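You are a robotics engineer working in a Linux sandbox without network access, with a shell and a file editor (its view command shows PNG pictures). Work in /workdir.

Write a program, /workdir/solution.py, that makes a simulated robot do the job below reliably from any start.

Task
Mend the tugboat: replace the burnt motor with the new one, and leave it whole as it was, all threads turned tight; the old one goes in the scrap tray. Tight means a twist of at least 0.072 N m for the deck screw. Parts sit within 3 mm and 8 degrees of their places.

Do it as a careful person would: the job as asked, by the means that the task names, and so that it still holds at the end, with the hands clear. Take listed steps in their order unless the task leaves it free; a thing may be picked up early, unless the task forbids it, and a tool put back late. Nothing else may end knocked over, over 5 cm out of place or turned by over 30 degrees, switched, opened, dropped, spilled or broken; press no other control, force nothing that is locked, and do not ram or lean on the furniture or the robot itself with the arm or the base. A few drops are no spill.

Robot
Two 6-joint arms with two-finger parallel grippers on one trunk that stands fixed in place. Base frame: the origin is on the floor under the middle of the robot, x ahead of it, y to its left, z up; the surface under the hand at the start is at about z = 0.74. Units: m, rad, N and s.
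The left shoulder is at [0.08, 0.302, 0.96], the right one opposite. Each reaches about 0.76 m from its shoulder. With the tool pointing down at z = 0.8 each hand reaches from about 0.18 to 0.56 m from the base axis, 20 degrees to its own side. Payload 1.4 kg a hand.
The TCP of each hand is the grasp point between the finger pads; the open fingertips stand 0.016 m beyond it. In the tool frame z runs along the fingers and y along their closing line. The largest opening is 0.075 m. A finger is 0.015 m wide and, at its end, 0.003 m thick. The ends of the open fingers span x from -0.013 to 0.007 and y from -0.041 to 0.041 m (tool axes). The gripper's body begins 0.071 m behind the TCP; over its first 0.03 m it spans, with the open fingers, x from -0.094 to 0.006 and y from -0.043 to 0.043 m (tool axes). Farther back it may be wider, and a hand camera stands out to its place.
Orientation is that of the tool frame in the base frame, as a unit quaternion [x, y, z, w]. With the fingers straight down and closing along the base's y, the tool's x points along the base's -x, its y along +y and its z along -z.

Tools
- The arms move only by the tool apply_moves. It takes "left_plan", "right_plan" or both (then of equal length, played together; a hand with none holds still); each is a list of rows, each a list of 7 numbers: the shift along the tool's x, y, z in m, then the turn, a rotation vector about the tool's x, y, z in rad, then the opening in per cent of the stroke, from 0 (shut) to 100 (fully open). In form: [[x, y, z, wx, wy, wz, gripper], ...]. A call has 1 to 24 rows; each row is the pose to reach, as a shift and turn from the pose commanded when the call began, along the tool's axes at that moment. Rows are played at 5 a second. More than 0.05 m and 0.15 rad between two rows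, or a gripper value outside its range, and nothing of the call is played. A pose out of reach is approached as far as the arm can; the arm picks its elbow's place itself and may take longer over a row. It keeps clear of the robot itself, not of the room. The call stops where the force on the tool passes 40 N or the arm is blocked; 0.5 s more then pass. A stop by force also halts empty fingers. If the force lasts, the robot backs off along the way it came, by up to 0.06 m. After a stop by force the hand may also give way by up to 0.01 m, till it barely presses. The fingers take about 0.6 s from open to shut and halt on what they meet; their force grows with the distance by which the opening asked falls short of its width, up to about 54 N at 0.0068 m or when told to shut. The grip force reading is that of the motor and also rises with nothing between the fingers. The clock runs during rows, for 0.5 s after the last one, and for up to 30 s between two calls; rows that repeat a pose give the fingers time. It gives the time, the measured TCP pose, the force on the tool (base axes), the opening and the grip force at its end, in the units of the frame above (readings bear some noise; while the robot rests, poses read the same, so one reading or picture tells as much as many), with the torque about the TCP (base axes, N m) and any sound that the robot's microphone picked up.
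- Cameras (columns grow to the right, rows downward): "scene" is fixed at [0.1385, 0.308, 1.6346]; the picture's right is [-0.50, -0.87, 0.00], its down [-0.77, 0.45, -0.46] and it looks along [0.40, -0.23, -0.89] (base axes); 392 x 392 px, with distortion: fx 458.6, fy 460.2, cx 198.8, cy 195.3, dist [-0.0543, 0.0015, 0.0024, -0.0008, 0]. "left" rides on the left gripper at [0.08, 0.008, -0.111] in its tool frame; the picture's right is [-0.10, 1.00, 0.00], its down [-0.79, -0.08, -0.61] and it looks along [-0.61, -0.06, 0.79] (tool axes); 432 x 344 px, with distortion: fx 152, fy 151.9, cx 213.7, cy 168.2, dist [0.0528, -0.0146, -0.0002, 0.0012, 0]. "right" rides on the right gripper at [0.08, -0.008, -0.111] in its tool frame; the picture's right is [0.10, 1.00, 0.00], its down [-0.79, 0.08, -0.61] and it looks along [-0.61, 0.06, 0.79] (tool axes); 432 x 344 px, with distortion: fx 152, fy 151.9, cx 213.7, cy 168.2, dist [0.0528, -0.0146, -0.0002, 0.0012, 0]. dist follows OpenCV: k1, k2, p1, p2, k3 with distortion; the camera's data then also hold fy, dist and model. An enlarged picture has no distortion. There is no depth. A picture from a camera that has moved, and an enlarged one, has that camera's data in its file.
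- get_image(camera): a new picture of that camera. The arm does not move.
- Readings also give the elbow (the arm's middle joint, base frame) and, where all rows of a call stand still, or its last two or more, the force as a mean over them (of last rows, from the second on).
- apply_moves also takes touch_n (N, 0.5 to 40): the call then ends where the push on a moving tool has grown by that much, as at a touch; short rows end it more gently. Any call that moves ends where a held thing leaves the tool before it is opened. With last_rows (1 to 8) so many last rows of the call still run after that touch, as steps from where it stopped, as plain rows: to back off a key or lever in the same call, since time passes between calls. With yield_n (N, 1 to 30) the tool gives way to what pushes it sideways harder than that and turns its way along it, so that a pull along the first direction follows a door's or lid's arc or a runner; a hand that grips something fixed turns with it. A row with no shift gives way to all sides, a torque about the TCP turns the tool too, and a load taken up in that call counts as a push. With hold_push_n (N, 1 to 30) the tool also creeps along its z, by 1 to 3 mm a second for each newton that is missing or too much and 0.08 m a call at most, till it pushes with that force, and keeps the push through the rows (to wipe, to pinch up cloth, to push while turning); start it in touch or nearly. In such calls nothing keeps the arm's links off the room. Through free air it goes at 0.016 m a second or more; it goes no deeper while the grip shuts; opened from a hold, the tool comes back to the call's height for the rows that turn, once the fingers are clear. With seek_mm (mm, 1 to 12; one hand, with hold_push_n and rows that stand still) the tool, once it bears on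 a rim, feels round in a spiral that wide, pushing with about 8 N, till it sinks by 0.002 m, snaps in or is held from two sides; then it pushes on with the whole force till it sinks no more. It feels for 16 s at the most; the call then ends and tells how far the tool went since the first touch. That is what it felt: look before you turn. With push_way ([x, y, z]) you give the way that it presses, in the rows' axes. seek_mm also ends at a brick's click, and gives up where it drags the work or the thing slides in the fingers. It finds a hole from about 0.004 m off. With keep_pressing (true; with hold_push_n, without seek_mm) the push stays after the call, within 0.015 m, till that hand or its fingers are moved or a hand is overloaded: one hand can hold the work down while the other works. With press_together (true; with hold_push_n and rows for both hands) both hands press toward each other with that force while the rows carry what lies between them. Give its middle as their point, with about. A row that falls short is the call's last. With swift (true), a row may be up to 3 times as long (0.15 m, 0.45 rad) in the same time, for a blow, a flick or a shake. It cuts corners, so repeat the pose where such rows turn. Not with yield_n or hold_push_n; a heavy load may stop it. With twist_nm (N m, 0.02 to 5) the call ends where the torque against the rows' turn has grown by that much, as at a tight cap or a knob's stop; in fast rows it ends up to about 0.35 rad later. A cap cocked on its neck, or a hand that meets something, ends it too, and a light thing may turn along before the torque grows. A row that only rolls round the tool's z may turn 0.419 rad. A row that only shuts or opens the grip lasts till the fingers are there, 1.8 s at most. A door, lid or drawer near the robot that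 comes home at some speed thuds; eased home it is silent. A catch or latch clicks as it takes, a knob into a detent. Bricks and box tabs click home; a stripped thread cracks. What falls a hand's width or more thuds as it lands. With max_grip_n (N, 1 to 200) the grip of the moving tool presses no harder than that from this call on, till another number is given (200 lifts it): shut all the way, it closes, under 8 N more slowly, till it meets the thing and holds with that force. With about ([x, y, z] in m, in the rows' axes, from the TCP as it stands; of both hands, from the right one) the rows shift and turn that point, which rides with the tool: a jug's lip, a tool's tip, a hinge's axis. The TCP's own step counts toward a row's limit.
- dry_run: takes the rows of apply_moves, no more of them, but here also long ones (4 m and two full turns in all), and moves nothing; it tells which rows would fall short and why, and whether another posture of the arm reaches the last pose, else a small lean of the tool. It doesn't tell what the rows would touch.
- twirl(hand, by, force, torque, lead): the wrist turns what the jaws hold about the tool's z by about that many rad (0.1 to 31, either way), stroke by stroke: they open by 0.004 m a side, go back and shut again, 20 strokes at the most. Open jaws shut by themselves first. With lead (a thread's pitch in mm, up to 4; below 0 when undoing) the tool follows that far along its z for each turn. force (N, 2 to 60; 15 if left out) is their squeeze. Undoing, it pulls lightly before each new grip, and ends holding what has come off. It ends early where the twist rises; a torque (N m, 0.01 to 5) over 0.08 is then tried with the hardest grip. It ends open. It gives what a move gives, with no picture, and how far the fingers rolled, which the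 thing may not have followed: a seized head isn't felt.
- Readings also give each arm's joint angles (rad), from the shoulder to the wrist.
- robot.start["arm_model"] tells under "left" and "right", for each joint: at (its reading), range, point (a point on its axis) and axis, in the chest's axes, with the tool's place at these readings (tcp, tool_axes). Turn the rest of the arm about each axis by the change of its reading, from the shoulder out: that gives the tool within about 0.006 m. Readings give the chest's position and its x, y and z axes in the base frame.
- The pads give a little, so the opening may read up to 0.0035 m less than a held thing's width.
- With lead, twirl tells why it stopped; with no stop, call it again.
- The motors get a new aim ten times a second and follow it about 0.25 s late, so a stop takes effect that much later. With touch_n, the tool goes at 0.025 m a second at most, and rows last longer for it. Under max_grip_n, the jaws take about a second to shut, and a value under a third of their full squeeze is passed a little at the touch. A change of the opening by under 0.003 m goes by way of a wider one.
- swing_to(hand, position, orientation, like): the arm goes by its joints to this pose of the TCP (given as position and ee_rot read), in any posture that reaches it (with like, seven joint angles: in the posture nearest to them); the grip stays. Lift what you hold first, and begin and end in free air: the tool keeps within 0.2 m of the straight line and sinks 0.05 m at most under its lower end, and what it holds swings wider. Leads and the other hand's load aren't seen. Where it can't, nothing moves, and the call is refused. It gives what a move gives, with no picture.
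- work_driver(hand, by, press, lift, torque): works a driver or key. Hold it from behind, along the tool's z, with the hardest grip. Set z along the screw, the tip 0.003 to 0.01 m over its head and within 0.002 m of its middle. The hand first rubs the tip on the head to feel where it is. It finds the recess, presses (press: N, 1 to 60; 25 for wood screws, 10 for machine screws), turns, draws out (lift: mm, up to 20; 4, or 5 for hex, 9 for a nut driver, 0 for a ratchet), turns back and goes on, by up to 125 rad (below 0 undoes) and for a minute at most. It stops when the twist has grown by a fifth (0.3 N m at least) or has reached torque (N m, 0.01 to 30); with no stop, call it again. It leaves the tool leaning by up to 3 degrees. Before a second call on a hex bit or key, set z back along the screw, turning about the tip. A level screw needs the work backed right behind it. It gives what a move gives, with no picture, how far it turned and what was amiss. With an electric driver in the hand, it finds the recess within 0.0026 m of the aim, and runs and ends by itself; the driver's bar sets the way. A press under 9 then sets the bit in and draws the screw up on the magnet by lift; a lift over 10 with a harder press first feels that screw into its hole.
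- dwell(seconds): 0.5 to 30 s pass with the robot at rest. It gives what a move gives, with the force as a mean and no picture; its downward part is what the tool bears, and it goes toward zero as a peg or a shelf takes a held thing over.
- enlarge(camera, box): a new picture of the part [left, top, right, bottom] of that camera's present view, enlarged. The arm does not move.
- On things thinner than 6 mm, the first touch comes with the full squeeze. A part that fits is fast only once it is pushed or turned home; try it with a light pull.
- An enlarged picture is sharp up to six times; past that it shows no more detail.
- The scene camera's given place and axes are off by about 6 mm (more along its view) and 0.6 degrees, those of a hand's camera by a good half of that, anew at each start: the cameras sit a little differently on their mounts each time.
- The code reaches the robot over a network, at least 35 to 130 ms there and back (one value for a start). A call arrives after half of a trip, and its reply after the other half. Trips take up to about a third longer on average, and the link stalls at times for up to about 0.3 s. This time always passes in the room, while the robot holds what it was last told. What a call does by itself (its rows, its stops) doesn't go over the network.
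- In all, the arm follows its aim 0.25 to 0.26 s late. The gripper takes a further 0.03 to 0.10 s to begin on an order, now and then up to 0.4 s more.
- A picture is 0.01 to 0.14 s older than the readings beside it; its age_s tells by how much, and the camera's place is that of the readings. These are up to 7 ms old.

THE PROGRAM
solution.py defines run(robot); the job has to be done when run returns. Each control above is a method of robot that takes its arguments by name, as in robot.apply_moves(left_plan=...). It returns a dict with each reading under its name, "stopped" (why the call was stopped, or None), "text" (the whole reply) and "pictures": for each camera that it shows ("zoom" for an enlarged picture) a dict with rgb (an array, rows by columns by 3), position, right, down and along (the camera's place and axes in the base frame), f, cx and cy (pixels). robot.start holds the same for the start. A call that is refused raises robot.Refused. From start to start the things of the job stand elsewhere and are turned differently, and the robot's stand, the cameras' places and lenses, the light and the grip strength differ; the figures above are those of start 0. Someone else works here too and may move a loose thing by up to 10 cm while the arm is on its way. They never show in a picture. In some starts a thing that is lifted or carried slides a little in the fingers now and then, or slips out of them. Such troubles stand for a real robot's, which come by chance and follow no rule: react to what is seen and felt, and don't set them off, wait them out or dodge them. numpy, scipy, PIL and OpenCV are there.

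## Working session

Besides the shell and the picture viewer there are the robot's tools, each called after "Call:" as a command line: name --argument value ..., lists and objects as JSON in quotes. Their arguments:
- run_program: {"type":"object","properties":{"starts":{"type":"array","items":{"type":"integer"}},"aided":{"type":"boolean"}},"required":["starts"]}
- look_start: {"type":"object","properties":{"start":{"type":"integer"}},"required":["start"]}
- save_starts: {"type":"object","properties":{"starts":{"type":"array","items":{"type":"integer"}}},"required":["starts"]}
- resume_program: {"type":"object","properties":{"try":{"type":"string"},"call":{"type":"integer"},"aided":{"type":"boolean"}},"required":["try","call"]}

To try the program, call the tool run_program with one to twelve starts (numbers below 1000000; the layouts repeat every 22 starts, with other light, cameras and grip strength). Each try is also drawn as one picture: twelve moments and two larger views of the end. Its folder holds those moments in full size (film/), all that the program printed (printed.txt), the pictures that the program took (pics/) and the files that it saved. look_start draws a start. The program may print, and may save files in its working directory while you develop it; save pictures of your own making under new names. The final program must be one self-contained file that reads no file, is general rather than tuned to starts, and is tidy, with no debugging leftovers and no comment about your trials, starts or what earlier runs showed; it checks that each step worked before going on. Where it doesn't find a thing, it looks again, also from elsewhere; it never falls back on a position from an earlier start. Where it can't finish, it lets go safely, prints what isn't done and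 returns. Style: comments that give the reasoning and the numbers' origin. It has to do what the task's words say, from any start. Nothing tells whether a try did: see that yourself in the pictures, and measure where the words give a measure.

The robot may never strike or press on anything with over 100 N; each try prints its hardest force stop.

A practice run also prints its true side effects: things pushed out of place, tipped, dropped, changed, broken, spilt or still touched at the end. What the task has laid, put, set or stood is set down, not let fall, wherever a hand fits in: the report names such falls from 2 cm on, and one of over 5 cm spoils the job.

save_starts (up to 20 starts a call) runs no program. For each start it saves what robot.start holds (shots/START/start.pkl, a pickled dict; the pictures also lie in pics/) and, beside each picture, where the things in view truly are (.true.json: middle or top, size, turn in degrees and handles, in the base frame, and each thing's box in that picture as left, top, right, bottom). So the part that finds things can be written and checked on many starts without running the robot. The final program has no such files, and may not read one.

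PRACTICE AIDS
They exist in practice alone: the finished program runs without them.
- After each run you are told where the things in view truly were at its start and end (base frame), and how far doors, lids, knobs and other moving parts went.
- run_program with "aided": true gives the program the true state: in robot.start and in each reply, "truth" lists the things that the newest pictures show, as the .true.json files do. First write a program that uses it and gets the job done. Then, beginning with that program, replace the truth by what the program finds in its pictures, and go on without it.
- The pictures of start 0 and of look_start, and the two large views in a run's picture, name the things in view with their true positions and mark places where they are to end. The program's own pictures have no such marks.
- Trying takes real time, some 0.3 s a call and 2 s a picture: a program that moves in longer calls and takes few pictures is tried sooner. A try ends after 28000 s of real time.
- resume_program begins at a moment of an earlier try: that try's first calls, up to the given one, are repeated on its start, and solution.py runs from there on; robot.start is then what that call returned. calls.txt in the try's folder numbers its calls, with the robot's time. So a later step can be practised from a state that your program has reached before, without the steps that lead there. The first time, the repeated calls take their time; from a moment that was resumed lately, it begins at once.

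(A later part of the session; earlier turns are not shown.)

```bash
cd /workdir/dev; cat src/c_vision.py
```

```text
# ------------------------------------------------------------------------------------------------------------ vision

class Body:
    """A shape at a pose, with how far (3 x mm, 3 x rad, in its own axes) a fit may expect it to be from there."""

    def __init__(self, shape, T, spread=0., riders=()):
        self.shape, self.T, self.expected = shape, T.copy(), T.copy()
        self.spread = np.maximum(np.broadcast_to(spread, 6), 1e-6)
        self.riders = [(shape, np.eye(4)), *riders]  # further shapes that are fixed to this one
        self.seen = self.matched = 0

    def edges(self, eye):
        found = []
        for shape, T in self.riders:
            e = shape.edges(apply(inv(self.T @ T), eye))
            found.append(np.c_[apply(T, e[:, :3]), e[:, 3:6] @ T[:3, :3].T, e[:, 6:9] @ T[:3, :3].T, e[:, 9:]])
        return np.vstack(found)

    def hides(self, points, eye, grow):
        back = [(shape, inv(self.T @ T)) for shape, T in self.riders]
        return np.any([shape.hides(apply(T, points), apply(T, eye), grow) for shape, T in back], axis=0)

    @property
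    def share(self):
        """The share of its edge points in view that the last fit laid on colour steps."""
        return self.matched / max(self.seen, 20)


class View:
    """An undistorted picture, its camera's pose, and the bodies that may hide parts of what is fitted in it."""
    PAD = 160  # px; room for the widest slide, turn and zoom together

    def __init__(self, picture, camera, screens=()):
        self.rgb, self.f, self.centre = picture['rgb'], picture['f'], np.array([picture['cx'], picture['cy']])
        self.smooth = cv2.GaussianBlur(self.rgb.astype('f4'), (0, 0), .8)
        self.camera, self.screens, self.maps = camera.copy(), list(screens), {}

    def pixels(self, points):
        c = apply(inv(self.camera), points)
        return self.centre + self.f * c[..., :2] / np.maximum(c[..., 2:], 1)

    def rays(self, pixels):
        return unit(np.insert((np.asarray(pixels, float) - self.centre) / self.f, 2, 1, -1) @ self.camera[:3, :3].T)

    def on_level(self, pixels, z):
        rays = self.rays(pixels)
        return self.camera[:3, 3] + rays * (z - self.camera[2, 3]) / rays[..., 2:]

    def shows(self, points, bodies=(), grow=-.7):
        u = self.pixels(points)
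        shown = (u > 2).all(1) & (u < np.array(self.rgb.shape[1::-1]) - 3).all(1)
        for body in (*bodies, *self.screens):
            shown[shown] = ~body.hides(points[shown], self.camera[:3, 3], grow if body in bodies else max(grow, 1.))
        return shown

    def sample(self, pixels):
        return cv2.remap(self.smooth, pixels.astype('f4'), None, cv2.INTER_LINEAR, borderMode=cv2.BORDER_REPLICATE)

    def outline(self, body, bodies):
        """A body's visible edge points (in its own frame), with their pixels, outward normals and colour weights."""
        e = body.edges(self.camera[:3, 3])
        e = e[self.shows(apply(body.T, e[:, :3]), bodies)]
        u, along, out = (self.pixels(apply(body.T, e[:, :3] + .1 * d)) for d in (0, e[:, 3:6], e[:, 6:9]))
        normal = unit(along - u)[:, ::-1] * [-1, 1]
        return e[:, :3], u, normal * np.where((normal * (out - u)).sum(1) < 0, -1, 1)[:, None], e[:, 9:]

    def matches(self, body, bodies, span):
        """For each edge point the pixel of the nearest clear colour step, and a weight (0 if there is none)."""
        points, u, normal, colour = self.outline(body, bodies)
        if not len(u):
            return points, u, normal, np.zeros(0)
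        across = u[:, None] + np.arange(-span - 3, span + 4)[:, None] * normal[:, None]
        profile = np.mean([self.sample(across + a * normal[:, None, ::-1] * [-1, 1]) for a in (-1, 0, 1)], axis=0)
        f = (profile * colour[:, None]).sum(2)
        step = (f[:, :-4] + 2 * f[:, 1:-3] - 2 * f[:, 3:-1] - f[:, 4:]) / 3
        step /= 60 + .5 * np.percentile(profile.max(2), 75, axis=1)[:, None]  # alike in dim and in bright light
        s, mid, i = np.arange(-span, span + 1), step[:, 1:-1], np.arange(len(u))
        peaks = (mid >= step[:, :-2]) & (mid > step[:, 2:]) & (mid > .05)  # weaker steps are grain or soft shadows
        merit = np.where(peaks, np.sqrt(np.abs(mid)) * np.exp(-.5 * (s / (.8 * span)) ** 2), 0)
        k = merit.argmax(1)
        a, b, c = step[i, k], step[i, k + 1], step[i, k + 2]
        offset = s[k] + np.clip(.5 * (a - c) / np.minimum(a - 2 * b + c, -1e-9), -.5, .5)
        return points, u + normal * offset[:, None], normal, np.where(merit[i, k] > 0, np.clip(b / .15, 0, 1), 0)

    def step_map(self, colour, sector, stride):
        """The picture's steps in one colour and one of 16 directions, widened to the stride and padded for sliding."""
        key = (*colour, sector, stride)
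        if key not in self.maps:
            f, angle = (self.smooth @ colour).astype('f4'), sector * np.pi / 8
            step = -(np.cos(angle) * cv2.Sobel(f, -1, 1, 0) + np.sin(angle) * cv2.Sobel(f, -1, 0, 1)) / 3
            step = (step / (60 + .5 * cv2.blur(self.smooth.max(2), (9, 9))) - .02).clip(0, .15).astype('f4')
            step = cv2.GaussianBlur(cv2.dilate(step, np.ones((stride | 1, stride | 1), 'u1')), (0, 0), .5 + stride / 3)
            self.maps[key] = np.pad(step, self.PAD)
        return self.maps[key]

    def slide(self, bodies, reach, turns=(0,), zooms=(0,)):
        """Slide (by up to reach px), turn and scale the bodies' edges to where most of them lie on colour steps.

        Returns the score, the edge points, their best pixels and the scale.
        """
        found = [self.outline(body, bodies) for body in bodies]
        points = np.vstack([apply(body.T, f[0]) for body, f in zip(bodies, found)])
        u, normal, colour = (np.vstack([f[k] for f in found]) for k in (1, 2, 3))
        best = (0, points, u, 1)
        if len(u) < 10:
            return best
        stride = int(np.clip(reach / 12, 2, 5))
        reach, arm = int(min(reach, 80) / stride) * stride, u - u.mean(0)
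        sectors = np.round(np.arctan2(normal[:, 1], normal[:, 0]) * 8 / np.pi).astype(int) % 16
        maps = [self.step_map(c, sector, stride) for c, sector in zip(colour, sectors)]
        for turn, zoom in product(turns, zooms):
            moved = u + zoom * arm + np.radians(turn) * arm[:, ::-1] * [-1, 1]
            score = sum(m[y - reach:y + reach + 1:stride, x - reach:x + reach + 1:stride]
                        for m, (x, y) in zip(maps, np.round(moved).astype(int) + self.PAD)) / len(u)
            if score.max() > best[0]:
                shift = np.array(np.unravel_index(score.argmax(), score.shape))[::-1] * stride - reach
                best = (score.max(), points, moved + shift, 1 + zoom)
        return best

    def swing_camera(self, bodies, reach, **search):
        """Rough alignment that puts the error down to the camera."""
        score, points, pixels, scale = self.slide(bodies, reach, **search)
        if score:
            self.camera[:3, 3] += (self.camera[:3, 3] - points.mean(0)) * (1 / scale - 1)
            turn = Rotation.align_vectors(unit(points - self.camera[:3, 3]), self.rays(pixels))[0]
            self.camera[:3, :3] = turn.as_matrix() @ self.camera[:3, :3]

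    def place_body(self, body, reach, starts):
        """Rough alignment: shift a body by up to reach mm in x and y, from that of the start poses which fits best."""
        best = (0, body.T)
        reach *= self.f / np.linalg.norm(body.T[:3, 3] - self.camera[:3, 3])
        for body.T in starts:
            score, points, pixels, _ = self.slide([body], reach)
            if score > best[0]:
                best = (score, pose((self.on_level(pixels, points[:, 2:]) - points).mean(0)) @ body.T)
        body.T = body.expected = best[1]

    def fit(self, bodies, prior=None, pivot=None, expected=None, spans=(8, 5, 3, 2, 2)):
        """Move the bodies and the camera until the edges lie on the picture's colour steps (robust Gauss-Newton).

        The camera is taken to be off from the expected pose by a shift of the pivot and a turn about it, with the
        covariance prior; without one it is held. Returns that shift and turn, and their covariance after the fit.
        """
        prior = np.eye(6) * 1e-12 if prior is None else prior
        expected = self.camera if expected is None else expected
        mount = pose(expected[:3, 3] if pivot is None else pivot)
        lever = inv(mount) @ expected
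        change = difference(mount, self.camera @ inv(lever))
        scale = np.concatenate([np.sqrt(np.diag(prior))] + [body.spread for body in bodies])
        stiffness = np.diag(1 / scale ** 2)
        stiffness[:6, :6] = np.linalg.inv(prior)
        for span in spans:
            found = [self.matches(body, bodies, span) for body in bodies]
            for tolerance in np.maximum(1.2, span * np.array([1, .7, .5, .4])):
                offsets = [difference(np.eye(4), inv(body.expected) @ body.T) for body in bodies]
                H, pull = stiffness.copy(), -stiffness @ np.concatenate([change] + offsets)
                for k, (body, (local, goal, normal, weight)) in enumerate(zip(bodies, found), 1):
                    points = apply(body.T, local)
                    c = apply(inv(self.camera), points)
                    error = ((goal - self.pixels(points)) * normal).sum(1)
                    slope = np.c_[normal, -(normal * c[:, :2]).sum(1) / c[:, 2]] * self.f / c[:, 2:]
                    slope = slope @ self.camera[:3, :3].T
                    own = slope @ body.T[:3, :3]
                    J = np.zeros((len(points), len(scale)))
                    J[:, :6] = -np.c_[slope, np.cross(points - mount[:3, 3] - change[:3], slope)]
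                    J[:, 6 * k:6 * k + 6] = np.c_[own, np.cross(local, own)]
                    # Neighbouring points err alike, so each counts as good to 2 px only.
                    w = weight * np.clip(1 - (error / tolerance) ** 2, 0, 1) ** 2 / 2 ** 2
                    H += J.T @ (J * w[:, None])
                    pull += J.T @ (w * error)
                    body.seen, body.matched = len(points), int(((weight > 0) & (np.abs(error) < 1.5)).sum())
                covariance = np.linalg.inv(H * np.outer(scale, scale)) * np.outer(scale, scale)
                move = (covariance @ pull).reshape(-1, 6)
                change = change + move[0]
                self.camera = nudged(mount, change) @ lever
                for body, m in zip(bodies, move[1:]):
                    body.T = body.T @ nudged(np.eye(4), m)
        return change, covariance[:6, :6]


def camera_pose(picture):
    u, _, vt = np.linalg.svd(np.c_[picture['right'], picture['down'], picture['along']])
    return pose(1000 * np.array(picture['position']), u @ vt)


class Lens:
    def __init__(self, link, name):
        picture = link.robot.start['pictures'][name]
        self.link, self.name, self.pose = link, name, camera_pose(picture)
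        self.f, self.centre = picture['f'], np.array([picture['cx'], picture['cy']])
        self.size, self.checked = np.array(picture['rgb'].shape[1::-1], float), False

    def shoot(self, camera, points=None, margin=0., screens=()):
        """An enlarged picture that just holds the points and margin mm round them (without points: all there is)."""
        half, middle = self.size / 2, self.size / 2
        if points is not None:
            c = apply(inv(camera), np.atleast_2d(points))
            depth = np.maximum(c[:, 2:], 30)
            u, pad = self.centre + self.f * c[:, :2] / depth, self.f * margin / depth
            low, high = (u - pad).min(0).clip(0, self.size), (u + pad).max(0).clip(0, self.size)
            half = half * np.clip(((high - low) / self.size).max(), 1 / 6, 1)  # sharp up to six times
            middle = np.clip((low + high) / 2, half, self.size - half)
        reply = self.link.call('enlarge', camera=self.name, box=np.r_[middle - half, middle + half].tolist())
        return View(reply['pictures']['zoom'], camera, screens)
```

```bash
cd /workdir/dev; cat src/d_arm.py
```

```text
# -------------------------------------------------------------------------------------------------------------- arms

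class Link:
    """The robot, its newest readings, and the stand's pose in its base frame."""

    def __init__(self, robot):
        self.robot, self.reading = robot, robot.start
        self.stand = level(480, 100, 740)  # the middle of the table before the robot, until the stand is found

    def call(self, name, **arguments):
        reply = getattr(self.robot, name)(**arguments)
        if 'left_position' in reply:
            self.reading = reply
        return reply


class Chain:
    """An arm's kinematics in the base frame. Of the seven joints listed, the third is a dummy."""
    USED = [0, 1, 3, 4, 5, 6]

    def __init__(self, model, chest):
        self.zero, self.range = np.array(model['at'])[self.USED], np.array(model['range'])[self.USED]
        self.range[2, 0] = .5  # with a straighter elbow the arm no longer follows in and out
        self.points = apply(chest, 1000 * np.array(model['point'])[self.USED])
        self.axes = unit(np.array(model['axis'])[self.USED]) @ chest[:3, :3].T
        self.length = np.linalg.norm(np.diff(self.points[1:4], axis=0), axis=1).sum()  # upper arm and forearm
        axes = Rotation.from_matrix(np.array(model['tool_axes']).T).as_matrix()
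        self.tool = chest @ pose(1000 * np.array(model['tcp']), axes)

    def forward(self, q):
        """The tool's pose and its change per radian of each joint."""
        R, p, points, axes = np.eye(3), np.zeros(3), [], []
        for point, axis, angle in zip(self.points, self.axes, q - self.zero):
            points.append(R @ point + p)
            axes.append(R @ axis)
            R = R @ rot(axis * angle)
            p = points[-1] - R @ point
        T = pose(p, R) @ self.tool
        return T, np.r_[np.cross(axes, T[:3, 3] - points).T, np.transpose(axes)]

    def solve(self, T, q=None):
        """Joint angles for a tool pose, or None if the arm is too short."""
        if q is None:
            wrist = apply(T, WRIST) - self.points[0]
            swing, across = -np.radians(bearing(wrist)), unit(np.array([-wrist[1], wrist[0], 0]))
            shoulder = rot(self.axes[0] * (swing - self.zero[0])) @ (self.points[1] - self.points[0])
            fourth = wrist + 74 * unit(across * (across @ T[:3, 2]) - T[:3, 2])  # that joint is 74 mm from the wrist
            if np.linalg.norm(fourth - shoulder) > self.length:
                return None
            # Start with the elbow up, the shoulder turned to the wrist, and the last joint making up the yaw.
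            q = np.array([swing, .7, 1.3, 1, 1.57, np.radians(hand_yaw(T)) + swing])
        weight = np.array([.005, .005, .005, 1, 1, 1])
        for _ in range(20):
            F, J = self.forward(q)
            error, J = difference(F, T) * weight, J * weight[:, None]
            if np.abs(error).max() < 3e-4:
                return (q + np.pi) % (2 * np.pi) - np.pi
            step = np.linalg.solve(J.T @ J + 2e-4 * np.eye(6), J.T @ error)
            q = q + step * min(1, .6 / np.abs(step).max())
            q[2] = max(q[2], .25)
        return None

    def margin(self, q):
        """How far the nearest joint is from its end, in rad. The elbow, which loses accuracy early, counts a third."""
        if q is None:
            return -1.
        return min(((q - self.range[:, 0]) / [1, 1, 3, 1, 1, 1]).min(), (self.range[:, 1] - q).min())


class Arm:
    """One arm with its camera. It takes true tool poses in the stand's frame and makes up for the arm's errors."""
    # Friction keeps each joint this far behind its command (rad), measured on slow moves in free air.
    LAG = np.array([2, 6, 4.5, 10, 11, 11]) * 1e-3
    STIFFNESS = np.array([320, 380, 350, 20, 20, 10])  # N m/rad, measured by pressing on the table
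    # What the readings may be off by: the stand's pose (3 x mm, 3 x rad), each joint's zero, and the play of each
    # joint, which changes sides with its motion (rad).
    DOUBT = np.r_[10, 10, 6, .003, .003, .02, .012, .012, .015, .025, .025, .03, .003, .002, .002, .003, .003, .005]
    DRIFT = np.array([2, 1.5, 1.5, 2, 2.5, 3]) * 1e-3  # what that leaves unexplained from one look to the next

    def __init__(self, link, name):
        self.link, self.name, self.lens = link, name, Lens(link, name)
        start = link.robot.start
        axes = Rotation.from_matrix(np.array(start['chest axes']).T).as_matrix()
        self.chain = Chain(start['arm_model'][name], pose(1000 * np.array(start['chest position']), axes))
        self.eye = inv(self.read) @ self.lens.pose
        self.errors, self.doubt, self.looked_at = np.zeros(18), np.diag(self.DOUBT ** 2), self.q
        self.command, self.planned, self.sides, self.lost = self.read, self.q, np.zeros(6), False
        self.aim, self.opening, self.trim = self.true, 75., np.zeros(3)
        # The part in the hand (name, pose in the tool frame), how it is held, and its pose when it was taken.
        self.load = self.grip = self.taken = None

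    def value(self, key):
        return self.link.reading[f'{self.name}_{key}']

    @property
    def read(self):
        return pose(1000 * np.array(self.value('position')), Rotation.from_quat(self.value('ee_rot')).as_matrix())

    @property
    def q(self):
        return np.array(self.value('joint angles'))[Chain.USED]

    @property
    def gap(self):
        return 1000 * self.value('finger_gap')

    @property
    def true(self):
        return inv(self.link.stand) @ nudged(self.read, self.effect(self.q) @ self.errors)

    @property
    def shoulder(self):
        return apply(inv(self.link.stand), self.chain.points[0])

    @property
    def astray(self):
        """The way from the fingertips to where they were sent."""
        return apply(self.aim, TIP) - apply(self.true, TIP)

    @property
    def unsure(self):
        """By how many mm the tool's place is in doubt."""
        H = self.effect(self.q)[:3]
        return np.sqrt(np.trace(H @ self.doubt @ H.T))

    def effect(self, q):
        """How each of the errors shifts and turns the tool, in the base frame."""
        T, J = self.chain.forward(q)
        shift = np.eye(6)
        shift[:3, 3:] = np.cross(np.eye(3), T[:3, 3] - self.link.stand[:3, 3]).T
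        return np.c_[shift, J, J * self.sides]

    def joints(self, T, q=None):
        """The joint readings at which the tool is truly at T (None if it can't be), and the pose read there."""
        T = read = self.link.stand @ T
        near = self.q if q is None else q
        for _ in range(1 if q is not None else 2):
            read = nudged(T, -self.effect(near) @ self.errors)
            q = self.chain.solve(read, q)
            if q is None:
                break
            near = q
        return q, read

    def margin(self, *poses):
        """The least joint margin over these poses; none where the wrist would come close to the robot's trunk."""
        worst = 9.
        for T in poses:
            wrist = apply(self.link.stand @ T, WRIST - 34 * UP)
            worst = min(worst, self.chain.margin(self.joints(T)[0]) if wrist[0] > 170 else -1)
            if worst < 0:
                break
        return worst

    def pose_at(self, q):
        return inv(self.link.stand) @ nudged(self.chain.forward(q)[0], self.effect(q) @ self.errors)

    def follow(self, poses, push=0., free=True, lead=.8, **options):
        """Move through the poses, one a row. Returns the replies' texts.

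        Each joint is commanded ahead by lead times its lag, and by as much as it yields when the fingertips press
        down with push N (one number, or one for each pose). A free move ends in the air, so what it misses by tells
        how far the robot's command is from the one kept here.
        """
        rows, size = [], 2.5 if options.get('swift') else 1
        for T, force in zip(poses, np.broadcast_to(push, len(poses))):
            q, read = self.joints(T, self.planned)
            if self.chain.margin(q) < 0:
                raise Failed(f'the {self.name} arm does not reach')
            # Under 0.9 rad at the elbow the hand trails its readings by up to 20 mm, unless it goes at 0.1 rad/s.
            slow = abs(min(q[2], .9) - min(self.planned[2], .9)) / .02
            self.sides = np.clip(self.sides + 4 * (q - self.planned) / self.LAG, -1, 1)
            self.planned, self.aim, J = q, T, self.chain.forward(q)[1]
            torques = J.T @ np.r_[-UP, np.cross(read[:3, :3] @ TIP, -UP)] * force / 1000
            command = pose(self.trim) @ nudged(read, J @ (lead * self.sides * self.LAG + torques / self.STIFFNESS))
            rows += between((rows or [self.command])[-1], command, 48 * size, .147 * size, slow)  # a row's limits
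        text = ''
        for k in range(0, len(rows), 24):
            steps = [inv(self.command) @ T for T in rows[k:k + 24]]
            plan = [[*(T[:3, 3] / 1000).tolist(), *rotvec(T).tolist(), self.opening / .75] for T in steps]
            reply = self.link.call('apply_moves', **{self.name + '_plan': plan}, **options)
            text += reply['text'] + '\n'
            self.command = rows[k:k + 24][-1]
            slipped = self.load and self.gap < self.grip.width - 3.5
            if slipped or reply['stopped'] or 'out of reach' in reply['text']:
                self.command, self.planned, self.aim, self.lost = self.read, self.q, self.true, True
                if slipped:
                    raise Slipped(f'the {self.load[0]} has slipped out of the fingers')
                return text + 'cut short'
        if free and not np.any(push):
            self.command = nudged(self.command, (.9 if self.lost else .2) * difference(read, self.read))
            self.lost = False
        return text

    def press(self, force, start=0.):
        """Press down (below 0: pull up) with about this force in N, from the height at which the tool now is."""
        T = raised(self.aim, -self.astray[2])
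        forces = np.linspace(start, force, 2 + int(abs(force - start) / 3))[1:]
        return self.follow([T] * len(forces), forces, free=False, lead=0)

    def move(self, T, step=20., **options):
        return self.follow(between(self.aim, T, step) + [T], **options)

    def creep(self, T, step=3.):
        """Go on to T, making up for most of what the last move missed by (part of that is chance, some 0.5 mm)."""
        self.trim = np.clip(self.trim + .7 * self.link.stand[:3, :3] @ self.astray, -4, 4)
        return self.move(T, step, free=False)

    def jaws(self, opening, force=None):
        """Set the opening in mm. The command stays as it is, so the hand goes on pressing if it was."""
        self.opening = float(opening)
        plan = [[0, 0, 0, 0, 0, 0, self.opening / .75]] * (3 if force else 2)
        limit = {'max_grip_n': force} if force else {}
        return self.link.call('apply_moves', **{self.name + '_plan': plan}, **limit)['text']

    def screens(self):
        """The hand and its load, as things that stand in the way of a camera."""
        load = [(SHAPES[self.load[0]], self.load[1])] if self.load else []
        return [Body(hand_shape(self.gap), self.true, riders=load)]

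    def limbs(self):
        """Upper arm, forearm, wrist and camera stalk as thick beams."""
        shoulder, elbow = apply(inv(self.link.stand), [self.chain.points[1], 1000 * np.array(self.value('elbow'))])
        wrist, palm, camera = apply(self.true, [(-30, 0, -240), (-44, 0, -120), (70, 0, -120)])
        beams = ((shoulder, elbow, 50), (elbow, wrist, 55), (wrist, palm, 60), (palm, camera, 40))
        return Body(Shape(solids=[Solid(np.vstack([end + box(*[(-r, r)] * 3) for end in ends])) for *ends, r in beams]),
                    np.eye(4))

    def outline(self):
        """Points on the hand and its load that would touch something first, in the tool frame."""
        if self.load:
            return np.r_[hand_points(self.gap), apply(self.load[1], SHAPES[self.load[0]].corners)]
        return hand_points(self.opening)

    def shoot(self, points=None, margin=0., screens=()):
        return self.lens.shoot(self.true @ self.eye, points, margin, [*self.screens(), *screens])

    def calibrate(self):
        """Find where the camera really sits on the hand, from how it sees the fingers at two openings."""
        shots = []
        for opening in (25, 75):
            self.jaws(opening, 200)
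            fingers = Body(Shape([hand_shape((self.gap + opening) / 2).fixed]), np.eye(4))
            shots.append((self.lens.shoot(self.eye, box((-25, 6), (-50, 50), (-24, 16)), 4), fingers))
        view, fingers = shots[0]
        view.swing_camera([fingers], 16)
        # The camera's tilt is known better than its place, so the shift found is put down to the place.
        place = TIP + self.eye[:3, :3] @ view.camera[:3, :3].T @ (view.camera[:3, 3] - TIP)
        change = np.r_[place - self.eye[:3, 3], 0, 0, 0]

        def misfit(change):
            errors = [change / [2, 2, 2, .004, .004, .004]]
            for (view, _), (points, goal, normal, weight) in zip(shots, found):
                view.camera = nudged(self.eye, change)
                errors.append(((goal - view.pixels(points)) * normal).sum(1)[weight > 0])
            return np.concatenate(errors)
        for span in (8, 4, 3):
            for view, _ in shots:
                view.camera = nudged(self.eye, change)
            found = [view.matches(fingers, [], span) for view, fingers in shots]
            change = least_squares(misfit, change, loss='cauchy', f_scale=.6, x_scale=[1, 1, 1] + [1e-3] * 3).x
        self.eye = nudged(self.eye, change)

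    def learn(self, view, bodies):
        """Fit a view of this hand's camera and update the errors by it (a Kalman step). False if it fits badly."""
        q, doubt = self.q, self.doubt.copy()
        doubt[6:12, 6:12] += np.diag(self.DRIFT ** 2 + (.008 * (q - self.looked_at)) ** 2)
        H = np.kron(np.eye(2), self.link.stand[:3, :3].T) @ self.effect(q)
        prior, expected, starts = H @ doubt @ H.T, self.true @ self.eye, [body.T for body in bodies]
        for wide in ((True,) if self.unsure > 6 else (False, True)):
            view.camera = expected.copy()
            for body, T in zip(bodies, starts):
                body.T = T
            if wide:
                view.swing_camera(bodies, min(60, .16 * view.f), turns=range(-6, 7, 2), zooms=np.linspace(-.08, .08, 5))
            else:
                view.swing_camera(bodies, 10)
            change, left = view.fit(bodies, prior, self.true[:3, 3], expected)
            if sum(b.matched for b in bodies) > max(40, .55 * sum(b.seen for b in bodies)):
                gain = doubt @ H.T @ np.linalg.inv(prior)
                self.errors = self.errors + gain @ change
                self.doubt, self.looked_at = doubt - gain @ (prior - left) @ gain.T, q
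                self.aim = self.aim @ inv(expected @ inv(self.eye)) @ self.true
                return True
        view.camera = expected
        return False
```

```bash
cd /workdir/dev; cat src/e_bench.py
```

```text
# ------------------------------------------------------------------------------------------------------------- bench

Viewpoint = namedtuple('Viewpoint', 'camera screens')


class Chart:
    """The table from above, in square cells: which have been seen, and which of those show the bare mat."""
    CELL = 3.
    PLACES = np.mgrid[-290:350:CELL, -480:380:CELL, 0:1][..., 0].transpose(1, 2, 0)

    def __init__(self):
        self.seen, self.bare = np.zeros((2, *self.PLACES.shape[:2]), bool)

    def cells(self, points):
        cells = np.round((points[..., :2] - self.PLACES[0, 0, :2]) / self.CELL).astype(int)
        return tuple(np.moveaxis(cells.clip(0, np.array(self.seen.shape) - 1), -1, 0))

    def cover(self, corners, grow=0.):
        """The cells under a convex thing, grown by so many mm."""
        outline = cv2.convexHull(np.column_stack(self.cells(corners)[::-1]).astype('i4'))
        cells = cv2.fillConvexPoly(np.zeros(self.seen.shape, 'u1'), outline, 1)
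        return self.distance(cells == 0) <= grow

    def distance(self, cells):
        """For each of these cells, how far the nearest other one is, in mm."""
        return self.CELL * cv2.distanceTransform(cells.astype('u1'), cv2.DIST_L2, 5).clip(0, 999)

    def add(self, view, known):
        """Enter what a view shows between the known bodies. Returns the cells in which it shows something else."""
        places = self.PLACES.reshape(-1, 3)
        shown = view.shows(places + .5 * UP, known, 4).reshape(self.seen.shape)
        shown &= unit(view.camera[:3, 3] - self.PLACES)[..., 2] > .4  # a flatter look smears things too much
        sample = shown & (self.bare | ~self.seen) & (np.linalg.norm(self.PLACES, axis=2) < 300)
        if sample.sum() < 200:
            return np.zeros_like(shown)
        colour = view.sample(view.pixels(self.PLACES))
        tint = colour / (colour.sum(2, keepdims=True) + 1)  # a shadow leaves the tint as it is
        other = np.linalg.norm(tint - np.median(tint[sample], axis=0), axis=2) > .05
        other = cv2.medianBlur(other.astype('u1'), 3) > 0
        self.seen |= shown
        self.bare[shown] = ~other[shown]
        return shown & other

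    def spots(self, cells, width, count):
        """The places where a patch of about this width stands out most from its surroundings."""
        core, round_it = (cv2.GaussianBlur(cells.astype('f4'), (0, 0), width / self.CELL * k) for k in (.3, .8))
        merit = core - 1.5 * round_it
        peaks = (merit == cv2.dilate(merit, np.ones((int(width / self.CELL) | 1,) * 2, 'u1'))) & (merit > .08)
        return self.PLACES[peaks][np.argsort(-merit[peaks])][:count]


class Bench:
    """What is known of the things on the table, how to find them, and how to move among them."""
    RESTS = {'left': ((270, 430, 980), 30), 'right': ((260, -300, 980), 0)}  # base frame; out of the other arm's way
    HULL_PLAY = (1, 1, .2, .002, .002, .015)  # in the stand's chocks
    LIKENESS = .58  # share of a thing's edges that have to show; look-alikes stay under a half

    def __init__(self, robot):
        self.link = Link(robot)
        self.left, self.right = Arm(self.link, 'left'), Arm(self.link, 'right')
        self.scene, self.chart = Lens(self.link, 'scene'), Chart()
        self.hull = None  # its pose, once the stand is found
        self.fitted = {'wheelhouse', 'deck', 'clip', 'burnt motor'}
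        self.loose = {}  # poses of the things that lie on the table
        self.out = {self.left, self.right}  # arms that are neither at rest nor holding the boat

    def boat(self):
        closed = 'deck' in self.fitted
        parts = sorted(self.fitted & {'deck', 'wheelhouse'} if closed else self.fitted)
        return Body(CLOSED_HULL if closed else OPEN_HULL, self.hull, self.HULL_PLAY,
                    [(SHAPES[name], HOME[name]) for name in parts])

    def known(self, without=()):
        fixed = [] if self.hull is None else [Body(STAND, np.eye(4)), self.boat()]
        return fixed + [Body(SHAPES[name], T) for name, T in self.loose.items() if name not in without]

    def screens(self, camera_arm=None):
        """What of the robot may stand in a camera's way."""
        return [body for arm in (self.left, self.right) if arm is not camera_arm
                for body in (*arm.screens(), arm.limbs())]

    def look(self, arm):
        """Measure the hand's pose against the stand and the boat. Returns whether that worked."""
        stand, boat, *others = self.known()
        view = arm.shoot(np.r_[STAND.corners, gunwale(60)], 6 + 2 * arm.unsure, self.screens(arm) + others)
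        if arm.learn(view, [stand, boat]):
            self.hull = boat.T
            return True
        return False

    # Moving

    def heights(self, without=()):
        """How high the things on the table may reach, for each cell of the chart."""
        bare, heights = self.chart.bare.copy(), np.zeros(self.chart.bare.shape)
        for body in self.known():
            bare |= self.chart.cover(apply(body.T, body.shape.corners), 15)
        for body in self.known(without):
            for shape, T in body.riders:
                for solid in shape.solids:
                    corners = apply(body.T @ T, solid.corners)
                    top = corners[:, 2].max() * self.chart.cover(corners, 3)
                    if shape is TRAY:
                        top[self.chart.cover(apply(body.T, TRAY_FLOOR))] = TRAY_FLOOR[0, 2]
                    heights = np.maximum(heights, top)
        # Other things count as tall as the screwdriver's handle; behind the boat they may rise like the leaflet.
        leaflet = 2.7 * self.chart.distance(~bare) * (self.chart.PLACES[..., 0] > 60)
        other = ~bare & (self.chart.seen | (leaflet > 0))
        return np.maximum(heights, cv2.dilate(other * leaflet.clip(34, 280), np.ones((3, 3))))

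    def clearance(self, T, points, heights):
        points = apply(T, points)
        return (points[:, 2] - heights[self.chart.cells(points)]).min()

    def travel(self, arm, goal, opening=None):
        """Go to a pose by the joints, as low as clears everything, so that a part that slips out does not fall far."""
        for other in self.out - {arm}:
            self.rest(other)
        self.out.add(arm)
        self.swing(arm, goal, opening)

    def swing(self, arm, goal, opening=None):
        arm.opening, arm.trim = arm.opening if opening is None else opening, np.zeros(3)
        start, end = arm.planned, arm.joints(goal)[0]
        if arm.chain.margin(end) < 0:
            raise Failed(f'the {arm.name} arm does not reach')
        heights, points, s, best = self.heights(), arm.outline(), np.linspace(0, 1, 60)[:, None], (-np.inf, None)
        for lift in (0, .04, .08, .12, .17, .23, .3, .4, .5):  # rad at the shoulder, taken back at the wrist
            path = start + (end - start) * (s if lift == 0 else ((s - .12) / .76).clip(0, 1))
            path += lift * (np.minimum(s, 1 - s) / .18).clip(0, 1) * [0, -1, 0, 1, 0, 0]
            poses = [arm.pose_at(q) for q in path.clip(*(arm.chain.range + [.01, -.01]).T)]
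            clear = [self.clearance(T, points, heights) for T in poses]
            spare = min(clear) - min(14, clear[0] - 2, clear[-1] - 2)
            if spare > best[0] + 1 or spare > 0:
                best = spare, poses
            if spare > 0:
                break
        spare, poses = best
        if spare < -25:  # up to this, the heights may just be on the safe side
            raise Failed(f'there is no clear way for the {arm.name} hand')
        rows = [arm.aim]
        for T, following in zip(poses, poses[1:]):
            if (np.array(miss(rows[-1], following)) > ((16, 5) if arm.load else (30, 7))).any():
                rows.append(T)
        if 'cut short' in arm.follow(rows[1:] + [goal] * 2) and miss(arm.true, goal)[0] > 30:
            raise Failed(f'the {arm.name} arm was stopped on its way')

    def rest(self, arm):
        place, yaw = self.RESTS[arm.name]
        self.out.discard(arm)
        self.swing(arm, inv(self.link.stand) @ pose(place, down(yaw)))

    # Finding

    def scene_view(self):
        """The table in the scene camera, whose pose is corrected by the stand where that shows."""
        expected, screens = inv(self.link.stand) @ self.scene.pose, self.screens()
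        if self.hull is not None and not self.scene.checked:
            bodies = self.known()[:2]
            view = self.scene.shoot(expected, STAND.corners, 40, screens)
            view.swing_camera(bodies, 25 * view.f / np.linalg.norm(expected[:3, 3]))
            view.fit(bodies, np.diag([6, 6, 6, .01, .01, .01]) ** 2, expected=expected)
            if bodies[0].share > .6:
                expected, self.scene.pose, self.scene.checked = view.camera, self.link.stand @ view.camera, True
        return self.scene.shoot(expected, box((-260, 260), (-400, 300), (0,)), 0, screens)

    def lookout(self, arm, place):
        """A pose from which the hand's camera sees this place just short of the fingertips, from 260 mm above it."""
        way = place - arm.shoulder[:2]
        for pitch in (25, 15, 35, 5, 45, 55):
            ray = np.r_[unit(way) * np.tan(np.radians(pitch + 15)), -1]
            axes = down(bearing(way), pitch)
            T = tool_at(np.r_[place, 0] - 260 * ray, axes, arm.eye[:3, 3])
            if arm.margin(T) > .05 and (self.hull is None or self.clearance(T, arm.outline(), self.heights()) > 15):
                return T
        return None

    def views(self):
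        """Wide views of the table and the lenses that took them: first those for which no arm has to move."""
        for arm in self.out:
            yield arm.lens, arm.shoot(screens=self.screens(arm))
        yield self.scene, self.scene_view()
        for arm, place in ((self.left, (-110, 60)), (self.left, (110, 60)),
                           (self.right, (-110, -200)), (self.right, (110, -200))):
            T = self.lookout(arm, place)
            if T is not None:
                self.travel(arm, T)
                if self.hull is not None:
                    self.look(arm)
                yield arm.lens, arm.shoot(screens=self.screens(arm))
        for arm in list(self.out):
            self.rest(arm)
        yield self.scene, self.scene_view()

    def match(self, lens, view, shape, T, reach, yaws, known, riders=()):
        """Fit a shape that lies within reach mm of T, in an enlarged part of a view. Returns its share and pose."""
        corners, near = apply(T, shape.corners), len(yaws) < 9
        if not near:  # it may be turned any way
            corners = post(*T[:2, 3], np.linalg.norm(shape.corners[:, :2], axis=1).max(), 0, corners[:, 2].max())
        view = lens.shoot(view.camera, corners, reach + 4, [*view.screens, *known])
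        # Where a hand's own pose is in doubt, the thing may seem to float or to lean. Only the tray is large enough
        # to tell its height by its size.
        doubt = max([1] + [.7 * arm.unsure for arm in (self.left, self.right) if arm.lens is lens])
        heights = range(-12, 13, 4) if near and shape is TRAY else (0,)
        body = Body(shape, T, (8, 8, .5 + doubt, .01 + doubt / 300, .01 + doubt / 300, .2), riders)
        view.place_body(body, reach, [raised(T, z) @ level(yaw=yaw) for z, yaw in product(heights, yaws)])
        view.fit([body], spans=(12, 8, 5, 3, 2) if doubt > 3 or len(heights) > 1 else (6, 4, 3, 2))
        return body.share * (body.seen > .4 * len(body.edges(view.camera[:3, 3]))), body.T

    def search(self, shape, places, reach, riders=()):
        """The pose of a shape that stands near one of the places that a view suggests, or None if no view shows it."""
        for lens, view in self.views():
            known, best = self.known(), (0, None)
            for place in places(view):
                start = level(*place[:2], -shape.corners[:, 2].min())
                share, T = self.match(lens, view, shape, start, reach, range(0, 360, 8), known, riders)
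                if share > best[0] and not any(body.hides(T[None, :3, 3] * [1, 1, 0] + 2 * UP, T[:3, 3] + 99 * UP, 0)[0]
                                               for body in known if body.shape is not TRAY):
                    best = share, T
                if best[0] > .75:
                    break
            if best[0] > self.LIKENESS:
                return best[1]
        return None

    def find(self, name):
        """Look for a loose thing among the unexplained patches of about its size."""
        shape, before = SHAPES[name], self.loose.pop(name, np.eye(4))
        width = np.sqrt(np.ptp(shape.corners[:, :2], axis=0).prod())

        def patches(view):
            return view.on_level(view.pixels(self.chart.spots(self.chart.add(view, self.known()), width, 5)), 10)
        T = self.search(shape, patches, 8 + .35 * width)
        if T is None:
            raise Failed(f'the {name} is not to be seen standing on the table')
        turned = name in ('wheelhouse', 'clip') and abs(heading(inv(before) @ T)) > 90  # their ends look alike
        self.loose[name] = level(*T[:2, 3], -shape.corners[:, 2].min(), heading(T) + 180 * turned)

    def locate(self, arm, name, reach):
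        """Measure a loose thing afresh with a hand's camera. Returns whether it is within reach mm of where it was."""
        T, view = self.loose[name], Viewpoint(arm.true @ arm.eye, arm.screens() + self.screens(arm))
        start = level(*T[:3, 3], heading(T))
        share, T = self.match(arm.lens, view, SHAPES[name], start, reach, range(-16, 17, 8), self.known([name]))
        if share > self.LIKENESS:
            self.loose[name] = level(*T[:3, 3], heading(T))
        return share > self.LIKENESS

    def find_stand(self):
        """Look for the boat under the largest blue patches, one of which is the roof of its wheelhouse."""
        def roofs(view):
            tint = view.smooth / (view.smooth.sum(2, keepdims=True) + 30)
            blue = (tint[..., 2] > tint[..., 1] + .06) & (tint[..., 2] > tint[..., 0] + .12)
            _, _, sizes, middles = cv2.connectedComponentsWithStats(blue.astype('u1'))
            places = view.on_level(middles[1:][np.argsort(-sizes[1:, cv2.CC_STAT_AREA])[:8]], 84)
            return places[np.linalg.norm(places[:, :2], axis=1) < 300]
        riders = [(CLOSED_HULL, np.eye(4)), (DECK, HOME['deck']), (WHEELHOUSE, HOME['wheelhouse'])]
        T = self.search(STAND, roofs, 45, riders)
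        if T is None:
            raise Failed('the boat is not to be seen')
        found = level(*T[:2, 3], 0, heading(T))
        self.link.stand, self.hull = self.link.stand @ found, np.eye(4)
        for arm in (self.left, self.right):
            arm.aim = inv(found) @ arm.aim

    def survey(self):
        """Chart the table round the stand, looking from more places while over a tenth of it is unseen."""
        near = self.chart.cover(box((-200, 200), (-300, 240), (0,))) & ~self.chart.cover(STAND.corners, 45)
        for _, view in self.views():
            self.chart.add(view, self.known())
            if self.chart.seen[near].mean() > .9:
                break
```

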